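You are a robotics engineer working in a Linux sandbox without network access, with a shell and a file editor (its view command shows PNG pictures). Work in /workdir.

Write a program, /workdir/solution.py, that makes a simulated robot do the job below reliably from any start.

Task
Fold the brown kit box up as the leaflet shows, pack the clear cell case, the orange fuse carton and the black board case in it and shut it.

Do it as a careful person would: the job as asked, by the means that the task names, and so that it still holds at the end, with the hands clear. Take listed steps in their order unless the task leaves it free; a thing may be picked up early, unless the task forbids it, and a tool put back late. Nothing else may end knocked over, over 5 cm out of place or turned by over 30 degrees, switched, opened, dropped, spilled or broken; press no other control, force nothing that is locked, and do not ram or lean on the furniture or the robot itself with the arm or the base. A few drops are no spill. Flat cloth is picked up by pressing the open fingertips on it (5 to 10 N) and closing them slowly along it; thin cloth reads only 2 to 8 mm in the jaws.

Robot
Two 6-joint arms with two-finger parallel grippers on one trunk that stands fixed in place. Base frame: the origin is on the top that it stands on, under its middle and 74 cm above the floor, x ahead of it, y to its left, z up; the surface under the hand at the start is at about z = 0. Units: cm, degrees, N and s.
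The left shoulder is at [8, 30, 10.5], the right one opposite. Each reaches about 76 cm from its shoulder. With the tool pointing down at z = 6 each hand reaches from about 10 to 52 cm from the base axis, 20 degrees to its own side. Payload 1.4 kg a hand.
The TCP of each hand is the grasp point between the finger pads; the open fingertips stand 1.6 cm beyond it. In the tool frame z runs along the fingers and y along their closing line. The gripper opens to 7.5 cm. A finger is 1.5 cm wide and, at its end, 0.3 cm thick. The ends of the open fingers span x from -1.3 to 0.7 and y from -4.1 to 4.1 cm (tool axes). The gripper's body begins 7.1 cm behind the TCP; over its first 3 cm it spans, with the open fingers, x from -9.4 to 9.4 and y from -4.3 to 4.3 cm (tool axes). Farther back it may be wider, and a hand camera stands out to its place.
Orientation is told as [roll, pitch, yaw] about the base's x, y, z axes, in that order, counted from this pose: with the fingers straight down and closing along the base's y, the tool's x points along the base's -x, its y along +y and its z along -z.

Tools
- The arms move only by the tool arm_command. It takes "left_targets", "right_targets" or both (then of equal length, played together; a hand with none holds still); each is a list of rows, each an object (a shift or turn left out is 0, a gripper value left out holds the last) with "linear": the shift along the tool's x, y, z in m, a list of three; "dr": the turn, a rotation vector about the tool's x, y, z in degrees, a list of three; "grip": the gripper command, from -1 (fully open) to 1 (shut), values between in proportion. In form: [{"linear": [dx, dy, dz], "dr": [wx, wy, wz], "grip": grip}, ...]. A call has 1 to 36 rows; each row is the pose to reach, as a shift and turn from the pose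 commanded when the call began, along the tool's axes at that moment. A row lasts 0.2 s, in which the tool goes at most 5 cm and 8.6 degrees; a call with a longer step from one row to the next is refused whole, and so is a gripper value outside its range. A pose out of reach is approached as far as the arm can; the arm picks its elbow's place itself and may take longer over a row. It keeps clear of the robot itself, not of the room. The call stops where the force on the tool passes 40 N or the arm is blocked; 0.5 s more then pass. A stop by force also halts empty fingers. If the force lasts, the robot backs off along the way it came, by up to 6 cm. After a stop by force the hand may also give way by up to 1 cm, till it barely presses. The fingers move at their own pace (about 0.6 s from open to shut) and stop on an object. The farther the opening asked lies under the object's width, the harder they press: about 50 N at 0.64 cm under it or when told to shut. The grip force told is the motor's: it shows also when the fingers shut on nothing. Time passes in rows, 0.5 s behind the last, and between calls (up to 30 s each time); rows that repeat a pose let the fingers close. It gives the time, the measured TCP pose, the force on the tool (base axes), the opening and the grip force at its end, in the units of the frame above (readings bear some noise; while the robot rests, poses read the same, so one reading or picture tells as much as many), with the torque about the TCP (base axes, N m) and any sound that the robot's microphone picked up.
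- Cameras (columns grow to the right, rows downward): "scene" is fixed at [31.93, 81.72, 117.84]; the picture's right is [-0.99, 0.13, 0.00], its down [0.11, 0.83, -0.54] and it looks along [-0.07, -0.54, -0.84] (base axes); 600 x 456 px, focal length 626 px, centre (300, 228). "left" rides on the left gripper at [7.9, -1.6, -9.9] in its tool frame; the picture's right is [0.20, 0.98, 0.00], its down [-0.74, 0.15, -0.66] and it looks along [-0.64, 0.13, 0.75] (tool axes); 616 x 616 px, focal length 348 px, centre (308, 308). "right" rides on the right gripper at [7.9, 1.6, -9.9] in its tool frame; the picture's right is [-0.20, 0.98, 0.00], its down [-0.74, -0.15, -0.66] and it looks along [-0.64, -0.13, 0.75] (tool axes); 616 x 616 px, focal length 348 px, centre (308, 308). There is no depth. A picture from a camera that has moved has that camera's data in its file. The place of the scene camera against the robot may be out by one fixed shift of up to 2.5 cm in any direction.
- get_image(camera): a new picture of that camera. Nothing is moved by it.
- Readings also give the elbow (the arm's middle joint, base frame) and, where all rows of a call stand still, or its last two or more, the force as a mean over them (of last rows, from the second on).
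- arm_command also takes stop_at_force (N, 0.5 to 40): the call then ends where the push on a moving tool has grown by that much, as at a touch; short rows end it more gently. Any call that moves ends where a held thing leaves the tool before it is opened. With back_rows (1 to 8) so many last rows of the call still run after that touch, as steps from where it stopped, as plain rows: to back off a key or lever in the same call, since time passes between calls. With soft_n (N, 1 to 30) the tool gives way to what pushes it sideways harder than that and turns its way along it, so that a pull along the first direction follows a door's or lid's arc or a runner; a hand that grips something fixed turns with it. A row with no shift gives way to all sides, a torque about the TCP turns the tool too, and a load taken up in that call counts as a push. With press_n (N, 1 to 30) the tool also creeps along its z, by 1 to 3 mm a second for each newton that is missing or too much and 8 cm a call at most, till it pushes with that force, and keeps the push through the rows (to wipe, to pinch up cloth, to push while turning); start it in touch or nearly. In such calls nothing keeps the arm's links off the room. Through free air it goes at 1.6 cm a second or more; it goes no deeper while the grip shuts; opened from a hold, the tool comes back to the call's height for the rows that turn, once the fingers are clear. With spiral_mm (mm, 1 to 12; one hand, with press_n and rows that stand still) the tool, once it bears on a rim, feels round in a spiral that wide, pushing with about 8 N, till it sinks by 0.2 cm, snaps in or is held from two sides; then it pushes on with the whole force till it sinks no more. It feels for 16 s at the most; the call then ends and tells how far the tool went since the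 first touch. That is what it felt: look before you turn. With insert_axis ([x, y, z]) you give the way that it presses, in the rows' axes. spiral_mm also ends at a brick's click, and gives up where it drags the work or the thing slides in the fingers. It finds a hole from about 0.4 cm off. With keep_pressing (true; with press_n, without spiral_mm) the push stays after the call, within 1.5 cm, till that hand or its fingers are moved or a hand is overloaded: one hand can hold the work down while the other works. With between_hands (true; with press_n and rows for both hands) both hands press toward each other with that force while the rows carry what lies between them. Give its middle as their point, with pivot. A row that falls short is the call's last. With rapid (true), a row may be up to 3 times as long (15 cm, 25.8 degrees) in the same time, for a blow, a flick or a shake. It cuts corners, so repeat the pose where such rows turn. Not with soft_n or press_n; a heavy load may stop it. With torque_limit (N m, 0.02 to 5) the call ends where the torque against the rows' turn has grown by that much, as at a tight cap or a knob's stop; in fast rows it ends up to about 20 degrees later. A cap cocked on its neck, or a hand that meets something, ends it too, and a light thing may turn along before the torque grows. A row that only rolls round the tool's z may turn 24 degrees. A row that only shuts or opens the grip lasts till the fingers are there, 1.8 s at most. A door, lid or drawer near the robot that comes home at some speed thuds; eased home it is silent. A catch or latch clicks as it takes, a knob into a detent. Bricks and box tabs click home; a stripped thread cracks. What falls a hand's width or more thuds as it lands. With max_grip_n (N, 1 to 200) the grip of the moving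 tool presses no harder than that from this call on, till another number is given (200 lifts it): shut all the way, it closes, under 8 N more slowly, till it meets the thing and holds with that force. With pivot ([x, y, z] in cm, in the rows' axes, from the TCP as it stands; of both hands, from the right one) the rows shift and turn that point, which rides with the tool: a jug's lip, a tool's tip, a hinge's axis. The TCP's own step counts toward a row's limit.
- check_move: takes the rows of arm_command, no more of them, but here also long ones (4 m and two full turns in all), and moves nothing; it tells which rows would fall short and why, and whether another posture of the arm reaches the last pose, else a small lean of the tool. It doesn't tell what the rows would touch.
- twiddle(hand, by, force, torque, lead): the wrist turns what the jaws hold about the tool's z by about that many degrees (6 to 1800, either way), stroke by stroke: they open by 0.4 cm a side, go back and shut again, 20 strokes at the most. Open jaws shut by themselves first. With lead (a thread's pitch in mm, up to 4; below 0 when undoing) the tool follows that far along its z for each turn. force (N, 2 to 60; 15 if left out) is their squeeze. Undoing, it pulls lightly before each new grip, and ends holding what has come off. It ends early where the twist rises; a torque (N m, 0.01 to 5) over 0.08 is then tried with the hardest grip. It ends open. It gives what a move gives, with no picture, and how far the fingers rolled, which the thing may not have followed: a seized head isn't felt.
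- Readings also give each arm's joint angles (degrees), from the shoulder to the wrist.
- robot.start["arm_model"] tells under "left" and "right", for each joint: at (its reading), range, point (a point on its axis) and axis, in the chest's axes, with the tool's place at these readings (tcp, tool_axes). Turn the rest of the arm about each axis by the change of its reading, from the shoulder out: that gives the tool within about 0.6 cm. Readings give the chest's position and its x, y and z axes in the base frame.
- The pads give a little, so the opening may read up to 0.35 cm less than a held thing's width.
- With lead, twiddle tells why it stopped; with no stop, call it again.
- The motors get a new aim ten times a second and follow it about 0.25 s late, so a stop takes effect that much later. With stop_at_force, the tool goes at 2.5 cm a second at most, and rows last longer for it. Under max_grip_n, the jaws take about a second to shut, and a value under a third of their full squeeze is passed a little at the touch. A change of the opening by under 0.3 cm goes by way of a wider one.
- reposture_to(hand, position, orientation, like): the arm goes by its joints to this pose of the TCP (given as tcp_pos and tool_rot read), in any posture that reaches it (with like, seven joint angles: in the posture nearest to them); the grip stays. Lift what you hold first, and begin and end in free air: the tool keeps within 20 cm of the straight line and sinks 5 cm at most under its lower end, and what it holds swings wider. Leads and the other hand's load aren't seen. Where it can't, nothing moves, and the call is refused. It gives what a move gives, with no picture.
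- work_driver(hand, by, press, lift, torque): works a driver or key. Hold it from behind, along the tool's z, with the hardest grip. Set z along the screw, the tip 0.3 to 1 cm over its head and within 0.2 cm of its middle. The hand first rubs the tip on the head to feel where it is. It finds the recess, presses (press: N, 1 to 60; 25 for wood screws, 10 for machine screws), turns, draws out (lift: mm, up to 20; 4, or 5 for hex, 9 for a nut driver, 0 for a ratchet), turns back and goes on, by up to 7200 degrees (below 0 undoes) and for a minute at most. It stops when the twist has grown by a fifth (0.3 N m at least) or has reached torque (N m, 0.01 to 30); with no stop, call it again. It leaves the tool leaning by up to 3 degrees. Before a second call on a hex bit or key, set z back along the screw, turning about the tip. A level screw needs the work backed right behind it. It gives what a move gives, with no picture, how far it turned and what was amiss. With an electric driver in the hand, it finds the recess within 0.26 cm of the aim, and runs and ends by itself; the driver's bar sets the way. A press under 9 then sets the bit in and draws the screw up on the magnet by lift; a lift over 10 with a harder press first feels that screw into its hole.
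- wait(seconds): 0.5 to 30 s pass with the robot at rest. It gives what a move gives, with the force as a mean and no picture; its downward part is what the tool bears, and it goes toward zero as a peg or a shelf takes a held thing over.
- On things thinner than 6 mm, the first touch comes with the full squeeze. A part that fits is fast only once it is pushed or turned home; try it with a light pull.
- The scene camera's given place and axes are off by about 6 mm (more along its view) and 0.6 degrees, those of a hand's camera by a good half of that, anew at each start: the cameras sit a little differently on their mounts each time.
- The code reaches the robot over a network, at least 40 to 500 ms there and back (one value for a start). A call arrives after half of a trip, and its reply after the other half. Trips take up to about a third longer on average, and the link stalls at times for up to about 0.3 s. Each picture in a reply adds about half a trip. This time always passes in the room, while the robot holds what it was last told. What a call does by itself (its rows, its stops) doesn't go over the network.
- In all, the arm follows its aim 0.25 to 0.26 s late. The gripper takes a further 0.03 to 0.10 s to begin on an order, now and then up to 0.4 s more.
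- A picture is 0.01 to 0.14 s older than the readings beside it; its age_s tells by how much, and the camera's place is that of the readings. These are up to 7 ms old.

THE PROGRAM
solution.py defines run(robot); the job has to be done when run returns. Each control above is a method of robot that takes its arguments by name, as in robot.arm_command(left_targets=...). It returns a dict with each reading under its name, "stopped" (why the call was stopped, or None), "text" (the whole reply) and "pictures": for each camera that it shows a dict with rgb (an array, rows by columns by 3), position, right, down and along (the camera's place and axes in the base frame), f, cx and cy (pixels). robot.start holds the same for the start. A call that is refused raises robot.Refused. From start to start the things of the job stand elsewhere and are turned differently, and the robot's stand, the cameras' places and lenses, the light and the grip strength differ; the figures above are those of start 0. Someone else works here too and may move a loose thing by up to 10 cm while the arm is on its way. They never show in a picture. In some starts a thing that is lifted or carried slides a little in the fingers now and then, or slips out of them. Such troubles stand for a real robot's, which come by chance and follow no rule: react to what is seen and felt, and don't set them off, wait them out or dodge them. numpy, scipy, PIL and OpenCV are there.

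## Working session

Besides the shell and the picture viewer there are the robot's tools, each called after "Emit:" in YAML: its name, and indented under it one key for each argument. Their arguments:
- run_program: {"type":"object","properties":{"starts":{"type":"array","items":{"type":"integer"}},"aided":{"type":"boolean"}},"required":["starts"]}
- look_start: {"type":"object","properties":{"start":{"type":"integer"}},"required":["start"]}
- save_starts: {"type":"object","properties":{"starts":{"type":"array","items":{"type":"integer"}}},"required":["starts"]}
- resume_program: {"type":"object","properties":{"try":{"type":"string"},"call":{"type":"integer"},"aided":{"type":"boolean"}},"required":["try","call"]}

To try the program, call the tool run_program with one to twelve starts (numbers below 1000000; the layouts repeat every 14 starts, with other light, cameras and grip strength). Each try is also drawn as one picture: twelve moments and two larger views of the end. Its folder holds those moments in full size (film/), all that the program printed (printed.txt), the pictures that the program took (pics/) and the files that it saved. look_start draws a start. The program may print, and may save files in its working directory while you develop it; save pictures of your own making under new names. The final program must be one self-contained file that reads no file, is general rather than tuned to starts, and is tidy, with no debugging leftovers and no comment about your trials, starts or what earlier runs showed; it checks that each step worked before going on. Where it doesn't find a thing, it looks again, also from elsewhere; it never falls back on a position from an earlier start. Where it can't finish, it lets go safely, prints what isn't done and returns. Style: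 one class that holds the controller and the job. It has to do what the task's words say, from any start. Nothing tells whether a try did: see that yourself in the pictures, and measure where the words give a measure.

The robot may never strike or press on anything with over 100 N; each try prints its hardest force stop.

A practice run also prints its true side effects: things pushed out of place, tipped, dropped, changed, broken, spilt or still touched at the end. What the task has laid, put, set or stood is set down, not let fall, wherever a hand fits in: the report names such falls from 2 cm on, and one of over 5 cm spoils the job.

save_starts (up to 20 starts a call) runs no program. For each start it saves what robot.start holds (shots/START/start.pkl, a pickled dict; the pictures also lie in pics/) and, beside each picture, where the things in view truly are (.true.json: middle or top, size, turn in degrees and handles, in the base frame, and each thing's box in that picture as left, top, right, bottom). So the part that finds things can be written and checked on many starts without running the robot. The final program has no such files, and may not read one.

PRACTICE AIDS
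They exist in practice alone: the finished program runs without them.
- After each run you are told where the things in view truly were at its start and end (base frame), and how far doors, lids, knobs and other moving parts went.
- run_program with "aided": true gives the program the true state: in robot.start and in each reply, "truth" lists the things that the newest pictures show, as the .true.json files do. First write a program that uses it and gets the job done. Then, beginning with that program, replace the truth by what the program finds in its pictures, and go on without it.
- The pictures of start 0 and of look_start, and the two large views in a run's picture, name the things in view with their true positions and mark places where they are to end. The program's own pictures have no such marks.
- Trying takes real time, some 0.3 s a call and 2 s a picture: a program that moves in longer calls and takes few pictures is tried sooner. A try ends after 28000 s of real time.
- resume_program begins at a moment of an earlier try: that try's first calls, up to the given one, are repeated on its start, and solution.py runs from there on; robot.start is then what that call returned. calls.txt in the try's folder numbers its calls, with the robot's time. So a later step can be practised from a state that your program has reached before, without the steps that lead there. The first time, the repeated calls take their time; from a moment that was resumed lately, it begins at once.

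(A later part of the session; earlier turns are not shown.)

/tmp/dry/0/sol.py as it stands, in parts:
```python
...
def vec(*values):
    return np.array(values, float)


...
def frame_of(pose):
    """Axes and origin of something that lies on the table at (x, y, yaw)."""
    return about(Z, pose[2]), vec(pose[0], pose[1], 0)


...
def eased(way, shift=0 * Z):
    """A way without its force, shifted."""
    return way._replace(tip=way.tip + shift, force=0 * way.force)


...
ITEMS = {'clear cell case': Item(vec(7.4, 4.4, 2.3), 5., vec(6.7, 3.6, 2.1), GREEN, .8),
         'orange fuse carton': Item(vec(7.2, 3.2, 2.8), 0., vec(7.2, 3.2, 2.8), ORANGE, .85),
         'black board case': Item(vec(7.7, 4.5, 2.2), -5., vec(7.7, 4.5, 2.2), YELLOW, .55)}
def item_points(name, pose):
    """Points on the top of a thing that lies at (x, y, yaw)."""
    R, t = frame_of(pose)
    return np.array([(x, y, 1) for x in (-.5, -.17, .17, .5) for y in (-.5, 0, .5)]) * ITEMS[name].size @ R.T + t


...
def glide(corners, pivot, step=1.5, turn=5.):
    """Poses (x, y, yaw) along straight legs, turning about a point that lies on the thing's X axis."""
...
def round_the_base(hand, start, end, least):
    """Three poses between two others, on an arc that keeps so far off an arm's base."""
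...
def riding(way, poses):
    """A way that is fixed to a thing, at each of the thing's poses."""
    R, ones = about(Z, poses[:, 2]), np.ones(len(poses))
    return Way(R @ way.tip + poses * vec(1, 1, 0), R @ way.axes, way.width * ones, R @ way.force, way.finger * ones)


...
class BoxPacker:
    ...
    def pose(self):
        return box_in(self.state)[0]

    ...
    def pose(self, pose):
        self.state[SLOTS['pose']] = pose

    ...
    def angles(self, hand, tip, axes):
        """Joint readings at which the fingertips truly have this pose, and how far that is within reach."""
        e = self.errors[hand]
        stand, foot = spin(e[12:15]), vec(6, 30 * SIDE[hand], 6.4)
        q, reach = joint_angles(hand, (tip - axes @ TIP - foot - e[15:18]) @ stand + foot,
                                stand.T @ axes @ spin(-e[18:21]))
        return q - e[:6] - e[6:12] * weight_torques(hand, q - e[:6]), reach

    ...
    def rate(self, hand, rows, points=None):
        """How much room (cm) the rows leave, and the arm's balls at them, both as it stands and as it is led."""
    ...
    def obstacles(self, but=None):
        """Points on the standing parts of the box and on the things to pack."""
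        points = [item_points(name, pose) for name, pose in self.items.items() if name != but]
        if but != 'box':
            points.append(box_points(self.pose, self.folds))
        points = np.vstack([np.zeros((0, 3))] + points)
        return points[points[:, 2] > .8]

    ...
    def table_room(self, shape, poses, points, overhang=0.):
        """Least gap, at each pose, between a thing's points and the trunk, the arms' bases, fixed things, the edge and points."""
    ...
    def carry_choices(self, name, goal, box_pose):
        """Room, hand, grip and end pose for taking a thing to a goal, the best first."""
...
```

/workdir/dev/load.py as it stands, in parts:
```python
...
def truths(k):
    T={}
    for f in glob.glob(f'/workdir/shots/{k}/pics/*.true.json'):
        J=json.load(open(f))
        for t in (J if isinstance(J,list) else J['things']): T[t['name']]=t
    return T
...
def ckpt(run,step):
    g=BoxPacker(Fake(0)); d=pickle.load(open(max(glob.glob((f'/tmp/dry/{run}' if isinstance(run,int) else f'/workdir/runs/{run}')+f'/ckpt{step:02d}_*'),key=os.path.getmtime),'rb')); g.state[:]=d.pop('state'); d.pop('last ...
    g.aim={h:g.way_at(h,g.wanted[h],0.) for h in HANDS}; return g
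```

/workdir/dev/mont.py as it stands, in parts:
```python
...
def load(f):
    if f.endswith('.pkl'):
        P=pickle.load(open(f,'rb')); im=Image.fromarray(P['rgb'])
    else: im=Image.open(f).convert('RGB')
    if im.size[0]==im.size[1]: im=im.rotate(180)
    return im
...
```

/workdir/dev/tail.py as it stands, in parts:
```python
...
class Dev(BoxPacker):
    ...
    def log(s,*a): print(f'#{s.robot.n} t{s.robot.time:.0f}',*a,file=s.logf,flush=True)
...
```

```bash
cd /workdir; cat > /tmp/p1.py <<'E'
exec(open('/workdir/dev/load.py').read())
import sys
def why(g,name,n=12):
    R,t=frame_of(g.pose); goal=R@Y*ITEMS[name].slot+t+g.pose[2]*Z
    start, points = g.items[name], g.obstacles(name)
    tall, shape = points[points[:, 2] > 4.6], item_points(name, (0, 0, 0)) + 4 * Z
    choices=g.carry_choices(name, goal, g.pose); print(name,'box',g.pose,'start',start,'goal',goal,len(choices))
    for room,hand,grip,end in choices[:4]:
      for rad in (23,18,28):
        stops = round_the_base(hand, start, end, rad)
        poses = glide([start, *stops, end], 0, 2, 8)
        heights = np.interp(g.table_room(shape * vec(1, 1, 0), poses, points * vec(1, 1, 0), 9), (3, 7), (5, 2))
        rows = riding(grip, poses); tr=g.table_room(shape, poses, tall); rows=eased(rows, heights[:, None] * Z); r=g.rate(hand,rows , tall)[0]; r0=g.rate(hand,rows)[0]
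        q=g.angles(hand,rows.tip,rows.axes)[0]
        print(round(room,1),hand,grip.tip,grip.axes[:,2],end,rad,'tr',tr.min().round(1),poses[tr.argmin()],'arm',r.min().round(1),r0.min().round(1),poses[r.argmin()],q[r.argmin()].round())
g=ckpt(3,17); g.pose=vec(19.3,3.9,15.4); why(g,'clear cell case')
g=ckpt(1,19); why(g,'black board case')
g=ckpt(5,19); why(g,'black board case')
g=ckpt(9,17); g.pose=vec(19.2,-11.3,59); why(g,'clear cell case')
g=ckpt(2,19); why(g,'black board case')
E
python3 /tmp/p1.py | cut -c1-220
```

```text
clear cell case box [19.3  3.9 15.4] start [37.58 55.95 19.5 ] goal [17.97  8.72 15.4 ] 14
1.4 left [0.  0.  0.9] [ 0.21  0.   -0.98] [17.97  8.72 15.4 ] 23 tr -0.6 [31.73 16.41 16.72] arm -1.5 6.0 [33.   17.93 16.86] [ 23.   4. 109.  62.  98.  40.]
1.4 left [0.  0.  0.9] [ 0.21  0.   -0.98] [17.97  8.72 15.4 ] 18 tr -0.6 [31.73 16.41 16.72] arm -1.5 6.0 [33.   17.93 16.86] [ 23.   4. 109.  62.  98.  40.]
1.4 left [0.  0.  0.9] [ 0.21  0.   -0.98] [17.97  8.72 15.4 ] 28 tr -0.6 [31.73 16.41 16.72] arm -1.5 6.0 [33.   17.93 16.86] [ 23.   4. 109.  62.  98.  40.]
1.5 left [-2.2  0.   0.9] [ 0.  0. -1.] [17.97  8.72 15.4 ] 23 tr -0.6 [31.73 16.41 16.72] arm -1.5 4.5 [33.   17.93 16.86] [ 21.   9. 104.  71.  90.  39.]
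1.5 left [-2.2  0.   0.9] [ 0.  0. -1.] [17.97  8.72 15.4 ] 18 tr -0.6 [31.73 16.41 16.72] arm -1.5 4.5 [33.   17.93 16.86] [ 21.   9. 104.  71.  90.  39.]
1.5 left [-2.2  0.   0.9] [ 0.  0. -1.] [17.97  8.72 15.4 ] 28 tr -0.6 [31.73 16.41 16.72] arm -1.5 4.5 [33.   17.93 16.86] [ 21.   9. 104.  71.  90.  39.]
0.6 left [0.  0.  0.9] [ 0.  0. -1.] [17.97  8.72 15.4 ] 23 tr -0.6 [31.73 16.41 16.72] arm -1.7 3.3 [31.73 16.41 16.72] [ 21.  12. 101.  71.  90.  39.]
0.6 left [0.  0.  0.9] [ 0.  0. -1.] [17.97  8.72 15.4 ] 18 tr -0.6 [31.73 16.41 16.72] arm -1.7 3.3 [31.73 16.41 16.72] [ 21.  12. 101.  71.  90.  39.]
0.6 left [0.  0.  0.9] [ 0.  0. -1.] [17.97  8.72 15.4 ] 28 tr -0.6 [31.73 16.41 16.72] arm -1.7 3.3 [31.73 16.41 16.72] [ 21.  12. 101.  71.  90.  39.]
1.4 left [-2.2  0.   0.9] [ 0.21  0.   -0.98] [17.97  8.72 15.4 ] 23 tr -0.6 [31.73 16.41 16.72] arm -1.6 3.8 [30.46 14.9  16.57] [ 33.  -1. 114.  63. 100.  51.]
1.4 left [-2.2  0.   0.9] [ 0.21  0.   -0.98] [17.97  8.72 15.4 ] 18 tr -0.6 [31.73 16.41 16.72] arm -1.6 3.8 [30.46 14.9  16.57] [ 33.  -1. 114.  63. 100.  51.]
1.4 left [-2.2  0.   0.9] [ 0.21  0.   -0.98] [17.97  8.72 15.4 ] 28 tr -0.6 [31.73 16.41 16.72] arm -1.6 3.8 [30.46 14.9  16.57] [ 33.  -1. 114.  63. 100.  51.]
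black board case box [ 20.82   9.55 -60.46] start [ 22.77 -27.37 189.  ] goal [ 16.47   7.09 -60.46] 2
0.4 right [-2.2  0.   0.9] [ 0.  0. -1.] [ 16.47   7.09 299.54] 23 tr -0.4 [ 21.23   1.08 281.12] arm -2.1 0.4 [ 26.24  -9.97 248.88] [ 50.  17.  98.  67.  91. -20.]
0.4 right [-2.2  0.   0.9] [ 0.  0. -1.] [ 16.47   7.09 299.54] 18 tr -0.4 [ 21.23   1.08 281.12] arm -2.1 0.4 [ 26.24  -9.97 248.88] [ 50.  17.  98.  67.  91. -20.]
0.4 right [-2.2  0.   0.9] [ 0.  0. -1.] [ 16.47   7.09 299.54] 28 tr -0.4 [ 21.23   1.08 281.12] arm -2.2 0.4 [ 26.39  -9.84 248.88] [ 50.  17.  97.  67.  91. -20.]
0.4 right [2.2 0.  0.9] [ 0.21  0.   -0.98] [ 16.47   7.09 299.54] 23 tr -0.4 [ 21.23   1.08 281.12] arm -2.3 0.8 [ 24.66  -5.14 262.7 ] [ 59.  24.  91.  77.  96. -25.]
0.4 right [2.2 0.  0.9] [ 0.21  0.   -0.98] [ 16.47   7.09 299.54] 18 tr -0.4 [ 21.23   1.08 281.12] arm -2.3 0.8 [ 24.66  -5.14 262.7 ] [ 59.  24.  91.  77.  96. -25.]
0.4 right [2.2 0.  0.9] [ 0.21  0.   -0.98] [ 16.47   7.09 299.54] 28 tr -0.4 [ 21.23   1.08 281.12] arm -2.4 0.8 [ 25.83  -8.25 253.48] [ 53.  21.  96.  76.  95. -22.]
black board case box [ 19.1   11.19 -59.5 ] start [ -11.83    6.62 -127.  ] goal [ 14.8    8.65 -59.5 ] 6
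1.0 left [0.  0.  0.9] [ 0.21  0.   -0.98] [ 14.8    8.65 -59.5 ] 23 tr -5.2 [  2.59   3.97 -93.25] arm -5.5 -5.5 [  -2.8     4.2  -105.91] [107.  -1. 115.  51.  90.  -2.]
1.0 left [0.  0.  0.9] [ 0.21  0.   -0.98] [ 14.8    8.65 -59.5 ] 18 tr -5.2 [  2.59   3.97 -93.25] arm -5.5 -5.5 [  -2.8     4.2  -105.91] [107.  -1. 115.  51.  90.  -2.]
1.0 left [0.  0.  0.9] [ 0.21  0.   -0.98] [ 14.8    8.65 -59.5 ] 28 tr -4.4 [  2.36   2.24 -93.25] arm -5.1 -5.1 [  -4.67    4.11 -110.13] [110.   1. 113.  51.  89.  -2.]
0.6 left [0.  0.  0.9] [ 0.  0. -1.] [ 14.8    8.65 -59.5 ] 23 tr -5.2 [  2.59   3.97 -93.25] arm -5.9 -5.9 [  -6.41    4.86 -114.34] [114.  13. 101.  64.  89.  -3.]
0.6 left [0.  0.  0.9] [ 0.  0. -1.] [ 14.8    8.65 -59.5 ] 18 tr -5.2 [  2.59   3.97 -93.25] arm -5.9 -5.9 [  -6.41    4.86 -114.34] [114.  13. 101.  64.  89.  -3.]
0.6 left [0.  0.  0.9] [ 0.  0. -1.] [ 14.8    8.65 -59.5 ] 28 tr -4.4 [  2.36   2.24 -93.25] arm -5.9 -5.9 [  -6.46    4.74 -114.34] [114.  13. 100.  64.  89.  -3.]
0.8 left [-2.2  0.   0.9] [ 0.21  0.   -0.98] [ 14.8    8.65 -59.5 ] 23 tr -5.2 [  2.59   3.97 -93.25] arm -7.0 -7.0 [  -4.6     4.27 -110.13] [110.  -4. 118.  51.  89.  -2.]
0.8 left [-2.2  0.   0.9] [ 0.21  0.   -0.98] [ 14.8    8.65 -59.5 ] 18 tr -5.2 [  2.59   3.97 -93.25] arm -7.0 -7.0 [  -4.6     4.27 -110.13] [110.  -4. 118.  51.  89.  -2.]
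0.8 left [-2.2  0.   0.9] [ 0.21  0.   -0.98] [ 14.8    8.65 -59.5 ] 28 tr -4.4 [  2.36   2.24 -93.25] arm -6.9 -6.9 [  -4.67    4.11 -110.13] [110.  -4. 118.  51.  89.  -2.]
0.9 left [2.2 0.  0.9] [ 0.41  0.   -0.91] [ 14.8    8.65 -59.5 ] 23 tr -5.2 [  2.59   3.97 -93.25] arm -6.8 -6.8 [  -4.6     4.27 -110.13] [110.  -6. 122.  38.  90.  -2.]
0.9 left [2.2 0.  0.9] [ 0.41  0.   -0.91] [ 14.8    8.65 -59.5 ] 18 tr -5.2 [  2.59   3.97 -93.25] arm -6.8 -6.8 [  -4.6     4.27 -110.13] [110.  -6. 122.  38.  90.  -2.]
0.9 left [2.2 0.  0.9] [ 0.41  0.   -0.91] [ 14.8    8.65 -59.5 ] 28 tr -4.4 [  2.36   2.24 -93.25] arm -6.7 -6.7 [  -4.67    4.11 -110.13] [110.  -6. 121.  38.  90.  -2.]
clear cell case box [ 19.2 -11.3  59. ] start [ 36.84  25.21 172.  ] goal [14.91 -8.72 59.  ] 4
2.0 left [0.  0.  0.9] [ 0.  0. -1.] [14.91 -8.72 59.  ] 23 tr -0.2 [27.2   0.24 96.67] arm -1.6 3.1 [ 32.64   7.44 120.21] [ 44.  26.  85.  70.  90. -16.]
2.0 left [0.  0.  0.9] [ 0.  0. -1.] [14.91 -8.72 59.  ] 18 tr -0.2 [27.2   0.24 96.67] arm -1.6 3.1 [ 32.64   7.44 120.21] [ 44.  26.  85.  70.  90. -16.]
2.0 left [0.  0.  0.9] [ 0.  0. -1.] [14.91 -8.72 59.  ] 28 tr -0.2 [27.2   0.24 96.67] arm -1.6 3.1 [ 32.64   7.44 120.21] [ 44.  26.  85.  70.  90. -16.]
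1.0 left [2.2 0.  0.9] [ 0.  0. -1.] [14.91 -8.72 59.  ] 23 tr -0.2 [27.2   0.24 96.67] arm -1.4 4.6 [ 29.59   3.04 106.08] [ 52.  23.  89.  69.  90. -23.]
1.0 left [2.2 0.  0.9] [ 0.  0. -1.] [14.91 -8.72 59.  ] 18 tr -0.2 [27.2   0.24 96.67] arm -1.4 4.6 [ 29.59   3.04 106.08] [ 52.  23.  89.  69.  90. -23.]
1.0 left [2.2 0.  0.9] [ 0.  0. -1.] [14.91 -8.72 59.  ] 28 tr -0.2 [27.2   0.24 96.67] arm -1.4 4.6 [ 29.59   3.04 106.08] [ 52.  23.  89.  69.  90. -23.]
1.0 left [-2.2  0.   0.9] [-0.21  0.   -0.98] [14.91 -8.72 59.  ] 23 tr -0.2 [27.2   0.24 96.67] arm -1.6 4.1 [ 32.64   7.44 120.21] [ 43.  19.  94.  57.  87. -17.]
1.0 left [-2.2  0.   0.9] [-0.21  0.   -0.98] [14.91 -8.72 59.  ] 18 tr -0.2 [27.2   0.24 96.67] arm -1.6 4.1 [ 32.64   7.44 120.21] [ 43.  19.  94.  57.  87. -17.]
1.0 left [-2.2  0.   0.9] [-0.21  0.   -0.98] [14.91 -8.72 59.  ] 28 tr -0.2 [27.2   0.24 96.67] arm -1.6 4.1 [ 32.64   7.44 120.21] [ 43.  19.  94.  57.  87. -17.]
0.7 left [-2.2  0.   0.9] [ 0.  0. -1.] [14.91 -8.72 59.  ] 23 tr -0.2 [27.2   0.24 96.67] arm -1.4 1.5 [ 29.59   3.04 106.08] [ 54.  33.  74.  74.  90. -20.]
0.7 left [-2.2  0.   0.9] [ 0.  0. -1.] [14.91 -8.72 59.  ] 18 tr -0.2 [27.2   0.24 96.67] arm -1.4 1.5 [ 29.59   3.04 106.08] [ 54.  33.  74.  74.  90. -20.]
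0.7 left [-2.2  0.   0.9] [ 0.  0. -1.] [14.91 -8.72 59.  ] 28 tr -0.2 [27.2   0.24 96.67] arm -1.4 1.5 [ 29.59   3.04 106.08] [ 54.  33.  74.  74.  90. -20.]
black board case box [ 19.16  11.02 -59.85] start [-16.88  -7.07 -44.5 ] goal [ 14.84   8.51 -59.85] 13
1.5 right [0.  0.  0.9] [ 0.  0. -1.] [ 14.84   8.51 -59.85] 23 tr -4.1 [ -0.35   5.82 -53.71] arm -4.7 -4.7 [ -6.88   2.51 -50.64] [114.  26.  85.  69.  87. -13.]
1.5 right [0.  0.  0.9] [ 0.  0. -1.] [ 14.84   8.51 -59.85] 18 tr -4.1 [ -0.35   5.82 -53.71] arm -4.7 -4.7 [ -6.88   2.51 -50.64] [114.  26.  85.  69.  87. -13.]
1.5 right [0.  0.  0.9] [ 0.  0. -1.] [ 14.84   8.51 -59.85] 28 tr -4.1 [ -0.35   5.82 -53.71] arm -4.7 -4.7 [ -6.88   2.51 -50.64] [114.  26.  85.  69.  87. -13.]
1.5 left [0.  0.  0.9] [ 0.  0. -1.] [ 14.84   8.51 120.15] 23 tr -3.6 [ 0.19 -4.38 24.1 ] arm -6.2 -6.2 [ 1.74 -3.84 30.96] [103.  22.  95.  64.  91. -47.]
1.5 left [0.  0.  0.9] [ 0.  0. -1.] [ 14.84   8.51 120.15] 18 tr -3.6 [ 0.19 -4.38 24.1 ] arm -6.2 -6.2 [ 1.74 -3.84 30.96] [103.  22.  95.  64.  91. -47.]
1.5 left [0.  0.  0.9] [ 0.  0. -1.] [ 14.84   8.51 120.15] 28 tr -3.6 [ 0.19 -4.38 24.1 ] arm -6.2 -6.2 [ 1.74 -3.84 30.96] [103.  22.  95.  64.  91. -47.]
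1.5 left [0.  0.  0.9] [ 0.  0. -1.] [  14.84    8.51 -239.85] 23 tr -4.8 [  -0.69   -4.69 -121.25] arm -19.7 -19.7 [  -3.35   -5.63 -107.29] [105.  12. 107.  62.  92. 177.]
1.5 left [0.  0.  0.9] [ 0.  0. -1.] [  14.84    8.51 -239.85] 18 tr -4.8 [  -0.69   -4.69 -121.25] arm -19.7 -19.7 [  -3.35   -5.63 -107.29] [105.  12. 107.  62.  92. 177.]
1.5 left [0.  0.  0.9] [ 0.  0. -1.] [  14.84    8.51 -239.85] 28 tr -4.8 [  -0.69   -4.69 -121.25] arm -19.7 -19.7 [  -3.35   -5.63 -107.29] [105.  12. 107.  62.  92. 177.]
1.0 right [2.2 0.  0.9] [ 0.21  0.   -0.98] [ 14.84   8.51 -59.85] 23 tr -4.1 [ -0.35   5.82 -53.71] arm -4.3 -4.3 [ -6.88   2.51 -50.64] [114.  34.  78.  81.  90. -12.]
1.0 right [2.2 0.  0.9] [ 0.21  0.   -0.98] [ 14.84   8.51 -59.85] 18 tr -4.1 [ -0.35   5.82 -53.71] arm -4.3 -4.3 [ -6.88   2.51 -50.64] [114.  34.  78.  81.  90. -12.]
1.0 right [2.2 0.  0.9] [ 0.21  0.   -0.98] [ 14.84   8.51 -59.85] 28 tr -4.1 [ -0.35   5.82 -53.71] arm -4.3 -4.3 [ -6.88   2.51 -50.64] [114.  34.  78.  81.  90. -12.]
```

```bash
cd /workdir; cat > /tmp/p2.py <<'E'
exec(open('/workdir/dev/load.py').read())
for k in (9,10,2,4): 
    T=truths(k); print(k,{n:(t['centre'],t['size'],t['yaw']) for n,t in T.items() if n in('parts bin','leaflet')}, [n for n in T if 'kit box' not in n])
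for r in (9,'075_start9','075_start10'):
  try:
    g=ckpt(r,4)
    for n,o in g.blocks: print(r,n[[0,2],:2].round(2).tolist(),o)
    print(g.items)
  except Exception as e: print(r,e)
E
python3 /tmp/p2.py | cut -c1-250; ls runs | tail -16 | tr '\n' ' '; grep -n "HIT" -B12 /tmp/dry/2/log.txt | grep -v "  see\|  item" | cut -c1-130 | head -20
```

```text
9 {'parts bin': ([53.5, 35.0, 6.3], [15.0, 23.5, 12.5], -90.0), 'leaflet': ([54.7, -15.6, 13.3], [42.0, 19.3, 26.5], -85.0)} ['clear cell case', 'orange fuse carton', 'black board case', 'parts bin', 'leaflet']
10 {'parts bin': ([53.5, 25.0, 6.3], [15.0, 23.5, 12.5], -90.0), 'leaflet': ([53.8, -17.4, 13.3], [42.0, 19.3, 26.5], -83.0)} ['clear cell case', 'orange fuse carton', 'black board case', 'parts bin', 'leaflet']
2 {'leaflet': ([55.9, 4.2, 13.3], [42.0, 19.3, 26.5], -139.0)} ['clear cell case', 'orange fuse carton', 'black board case', 'leaflet']
4 {} ['clear cell case', 'orange fuse carton', 'black board case']
9 [[0.07, -1.0], [1.0, 0.07]] [ 40.85   1.15  63.08 -40.6   26.5 ]
9 [[0.0, -1.0], [1.0, 0.0]] [166.75 133.25 165.   -65.   100.  ]
{'orange fuse carton': array([ 20.64,  21.24, 160.  ]), 'black board case': array([ 10.75, -46.83, 129.5 ]), 'clear cell case': array([ 36.84,  25.21, 172.  ])}
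075_start9 [[0.04, -1.0], [1.0, 0.04]] [ 39.53   2.47  65.41 -42.75  26.5 ]
075_start9 [[-0.01, -1.0], [1.0, -0.01]] [166.09 133.91 168.91 -68.91 100.  ]
075_start9 [[-0.01, -1.0], [1.0, -0.01]] [-22.91  32.91  66.02 -44.02  13.  ]
{'orange fuse carton': array([ 21.72,  21.9 , 146.  ]), 'black board case': array([ 12.69, -47.86, 132.  ]), 'clear cell case': array([  4.96, -60.9 , -90.5 ])}
075_start10 [[0.1, -0.99], [0.99, 0.1]] [ 43.86  -1.86  59.82 -37.57  26.5 ]
075_start10 [[-0.02, -1.0], [1.0, -0.02]] [167.75 132.25 165.22 -65.22 100.  ]
075_start10 [[-0.02, -1.0], [1.0, -0.02]] [-15.25  38.25  62.   -40.    13.  ]
{'clear cell case': array([ 7.36, -9.6 , 75.  ]), 'black board case': array([  2.21, -46.84,  44.  ]), 'orange fuse carton': array([ 23.06, -57.37, -57.  ])}
075_start0 075_start1 075_start10 075_start12 075_start13 075_start2 075_start4 075_start5 075_start6 075_start7 075_start8 075_start9 076_start23 076_start37 076_start51 076_start9 79-#129 t229 CAL left True [-0.5 -0.1 -2.9  3.3 -2.5 -0.2] [ 0.  -1.   0.3  0.1 -0.3  0.6 -0.4  0.2 -0. ]
81-#134 t240 CAL right True [-0.1 -0.7 -0.5  0.1  3.1 -2.5] [ 0.4 -0.7 -0.1 -0.2  0.3  0.4 -0.5  0.4 -0.5]
85-#135 t240   station left side -1.7 [24.  9. 75.] cpu3.8
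86-#135 t240  slide left [ 0.  -9.3  1.7] [ 0.  0. -1.] 40 [24.  9. 75.]
88-#142 t257   slide l [-0.1 -9.3  2.3] e[-0.1 -0.  -0.4] F[0. 0. 0.] w3.5 | 
89-#143 t259   slide l [-0.1 -9.4  1.3] e[-0.1 -0.1 -0.4] F[0. 0. 0.] w0.0 | 
90:#146 t264     ! ['HIT box -1.7 at [ 16.7  11.9 -54.7]'] [0.2, -0.3, 0.5] [-0.4, -1.1, -0.4]
91:#149 t268     ! ['HIT box -1.5 at [15.6 13.   2.7]'] [0.2, -0.3, 0.5] [-0.4, -1.1, -0.4]
```

```bash
cd /workdir; grep -v "  see\|  item\|CAL\|slide [lr] " /tmp/dry/2/log.txt | cut -c1-150 | sed -n 1,48p | grep -v "lift\|bite\|down\|take\|prise\|sweep\|back \|let go"
```

```text
#0 t0   search scene True [  24.8   32.8 -112.8] err [ 0.3 -0.5  0.2]
#0 t0   map True 2
#5 t11   map True 2
#24 t41   map True 2
#24 t41 STEP 1 clear cell case set_aside cpu3 pics7
#24 t41 STEP 2 orange fuse carton set_aside cpu3 pics7
#24 t41 STEP 3 black board case set_aside cpu3 pics7
#24 t41 CARRY black board case [ 0.5 18.5 39. ] [-17.  -7. 135.]
#40 t68     ! ['grasp at [-2.1 -0.1  0.6]'] [0.2, -0.3, 0.5] [-0.4, -1.1, -0.4]
#40 t68   jaws left 4.3 [-1.3 18.   0.6]
#42 t74   jaws left 4.3 [-18.4  -5.8   3.3]
#49 t82   lies [-16.9  -7.1 -44.5] truly [np.float64(-17.072835196316472), np.float64(-7.061990707989779), 1] 68.1880969268719 0
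#49 t82   station left side -0.92 [  17.5  -12.  -113. ] cpu1.2
#49 t82   station right side -0.71 [  22.  -15. -113.] cpu0.7
#49 t82 STEP 4 right side fold_side cpu6 pics12
#62 t111   station right side 0.86 [  22.     4.5 -112.8] cpu0.3
#62 t111  slide left [4.5 0.  0.3] [ 0.  0. -1.] 22 [  22.     4.5 -112.8]
#80 t143 PLAN right side [  22.1    4.4 -112.3] 1.7 left [ -3.  -12.2   3.4] [ 0.   0.1 -1. ] -1 hold[-3.   7.3  0.3][-0.2 -0.4 -0.9]
#125 t222 SAW RS 88/89±0.8 RFE -23/-25±7.4 RBE -24/-25±1.3 | RS=89 RFE=-25 RBE=-25
#125 t222 STEP 5 left side fold_side cpu9 pics23
#135 t240   station left side -1.7 [24.  9. 75.] cpu3.8
#135 t240  slide left [ 0.  -9.3  1.7] [ 0.  0. -1.] 40 [24.  9. 75.]
#146 t264     ! ['HIT box -1.7 at [ 16.7  11.9 -54.7]'] [0.2, -0.3, 0.5] [-0.4, -1.1, -0.4]
#149 t268     ! ['HIT box -1.5 at [15.6 13.   2.7]'] [0.2, -0.3, 0.5] [-0.4, -1.1, -0.4]
#157 t278 PLAN left side [24.   9.1 74.9] 0.5 left [ 0.  12.2  3.4] [ 0.  -0.1 -1. ] -1 hold[ 0.  -4.3  0.3][ 0.4  0.2 -0.9]
```

```bash
cd /workdir; python3 - <<'E'
import re,collections
D=collections.defaultdict(list)
for k in (0,1,2,3,5,6,9):
    seen=set()
    for l in open(f'/tmp/dry/{k}/log.txt'):
        m=re.search(r'PLAN (.*?) \[(.*?)\] (\S+) (\w+)',l)
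        if m and m[1] not in seen: seen.add(m[1]); D[m[1]].append(f"{k}:({','.join(str(round(float(x))) for x in m[2].split())}){m[3]}{m[4][0]}")
for s,v in D.items(): print(s,' '.join(v))
E
cat /tmp/scan11.py | head -50
```

```text
left side 0:(22,16,-10)2.0l 1:(27,11,64)1.9l 2:(24,9,75)0.5l 3:(24,21,-180)0.5r 5:(21,21,-40)2.0l 6:(22,17,-47)2.0l 9:(21,-14,-131)2.0r
right side 0:(18,14,150)1.2l 1:(21,12,157)1.4l 2:(22,4,-112)1.7l 3:(22,12,-100)0.4l 5:(18,14,150)0.9l 6:(18,14,150)1.1l 9:(24,-15,-135)0.5l
right back ear 0:(22,16,135)1.6l 1:(22,16,135)1.3l 2:(22,16,135)1.6l 3:(24,19,142)1.4l 5:(22,16,136)2.0l 6:(22,16,135)1.2l 9:(28,-27,-68)1.5r
right front ear 0:(17,12,140)2.0l 1:(17,12,140)1.9l 2:(17,12,140)2.0l 3:(17,12,140)1.9l 5:(17,12,139)2.0l 6:(17,12,140)2.0l 9:(29,-26,-100)1.3r
left front ear 0:(22,15,121)1.2l 1:(29,26,101)1.0l 2:(26,21,105)1.6l 3:(29,26,100)1.3l 5:(28,23,100)1.0l 6:(19,16,128)1.4l 9:(17,-12,-140)2.0r
left back ear 0:(24,20,150)1.1r 1:(29,26,60)2.0l 2:(27,18,150)1.6r 3:(29,26,60)2.0l 5:(26,18,150)1.4r 6:(24,20,150)1.2r 9:(21,-16,-129)1.6r
front crease 0:(20,5,75)1.9l 1:(20,5,75)1.9l 2:(20,5,76)1.9r 3:(20,5,75)1.9l 5:(20,5,76)1.9r 6:(20,5,76)1.9l 9:(20,-5,-76)1.9l
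front 0:(20,5,75)0.4r 1:(20,5,75)0.5r 2:(22,-6,75)0.3r 3:(20,5,74)0.7r 5:(20,4,62)0.6r 6:(20,5,75)0.4r 9:(20,-4,-60)0.6l
back crease 0:(20,5,75)1.9l 1:(20,5,75)1.9l 2:(20,6,75)1.5l 3:(20,5,75)1.9l 5:(20,3,62)1.9l 6:(20,5,76)1.9l 9:(20,-4,-60)1.9r
left wing 0:(16,10,22)1.5l 1:(18,12,15)1.9l 2:(17,9,23)1.6l 3:(16,10,22)1.9l 5:(16,10,22)1.8l 6:(16,10,23)1.8l 9:(23,-30,50)1.7l
right wing 0:(23,30,-50)1.9r 1:(23,30,-50)2.0r 2:(23,30,-51)1.8r 3:(23,30,-50)2.0r 5:(23,30,-50)1.7r 6:(23,30,-49)2.0r 9:(19,-9,-22)1.9r
flap 0:(22,16,-105)1.9r 1:(22,16,-105)1.9r 2:(22,16,-105)1.9r 3:(22,16,-104)1.9r 5:(22,16,-105)1.7r 6:(22,16,-105)1.8r 9:(22,-16,105)1.7l
back 0:(24,12,-105)1.9r 1:(22,16,-105)1.1r 2:(22,16,-105)1.0r 3:(24,12,-105)1.1r 5:(26,9,-105)1.0r 6:(24,12,-105)1.8r 9:(26,-9,104)1.4l
pack 0:(19,4,16)1.6N 1:(19,11,-59)1.2N 2:(19,11,-60)1.6N 3:(19,4,15)1.6N 5:(19,11,-60)1.6N 6:(19,11,-60)1.6N 9:(19,-11,59)1.0N
shut 6:(21,6,30)0.5r
exec(open('/tmp/scan10.py').read().split("poses=np.array")[0])
g.blocks=[block(c,yaw,LEAFLET,22) for c,yaw in (((49.3,-5.3),-136),((49.4,-1.8),-125),((53.8,-17.4),-83),((54.7,8.8),-142))]+[block((53.5,25),-90,(15,23.5,12.5)),block((53.5,35),-90,(15,23.5,12.5)),block(heading(-45)*96,-135,(300,100,100))]
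RG={'left side':(18,28,10,24,127.5,196),'right side':(16,26,6,18,105,171),'front':(18,26,-3,9,52.5,100),'left wing':(15,25,-2,11,7.5,61),'right wing':(15,25,2,21,-67.5,8),'flap':(16,28,2,22,-112.5,-44),'back':(16,28,2,22,-112.5,-44),'shut':(16,27,2,20,-82.5,46)}
out={}
for step in sys.argv[2:]:
    a,b,c,d,e,f=RG.get(step,(16,29,3,22,90,151)); st=2 if step=='shut' else 1.5
    poses=np.array(list(product(np.arange(a,b,st),np.arange(c,d,st*1.0),np.arange(e,f,7.5*(2 if step=='shut' else 1)))),float)
    t=time.time(); g.folds=states[step]; O=g.options(step); P=poses[g.table_room(box_points((0,0,0),g.folds)[::2],poses,[])>1]
    rooms=np.array([np.max([g.reach_room(h,sum(s.values(),[]),P,.6) for h in HANDS],0) for s,_ in O]); res=[]
    for k in np.flatnonzero(rooms.max(0)>0):
        top=[i for i in np.argsort(-rooms[:,k])[:30] if rooms[i,k]>0]
        r=g.best_plan(P[k],[O[i] for i in top]); res.append((*P[k],r[0],0 if r[1] is None else SIDE[r[1]]))
    out[step]=np.array(res); pickle.dump(out,open(f'/tmp/scan11_{sys.argv[1]}.pkl','wb')); print(step,len(P),len(res),sum(r[3]>1 for r in res),round(time.time()-t),flush=True)
```

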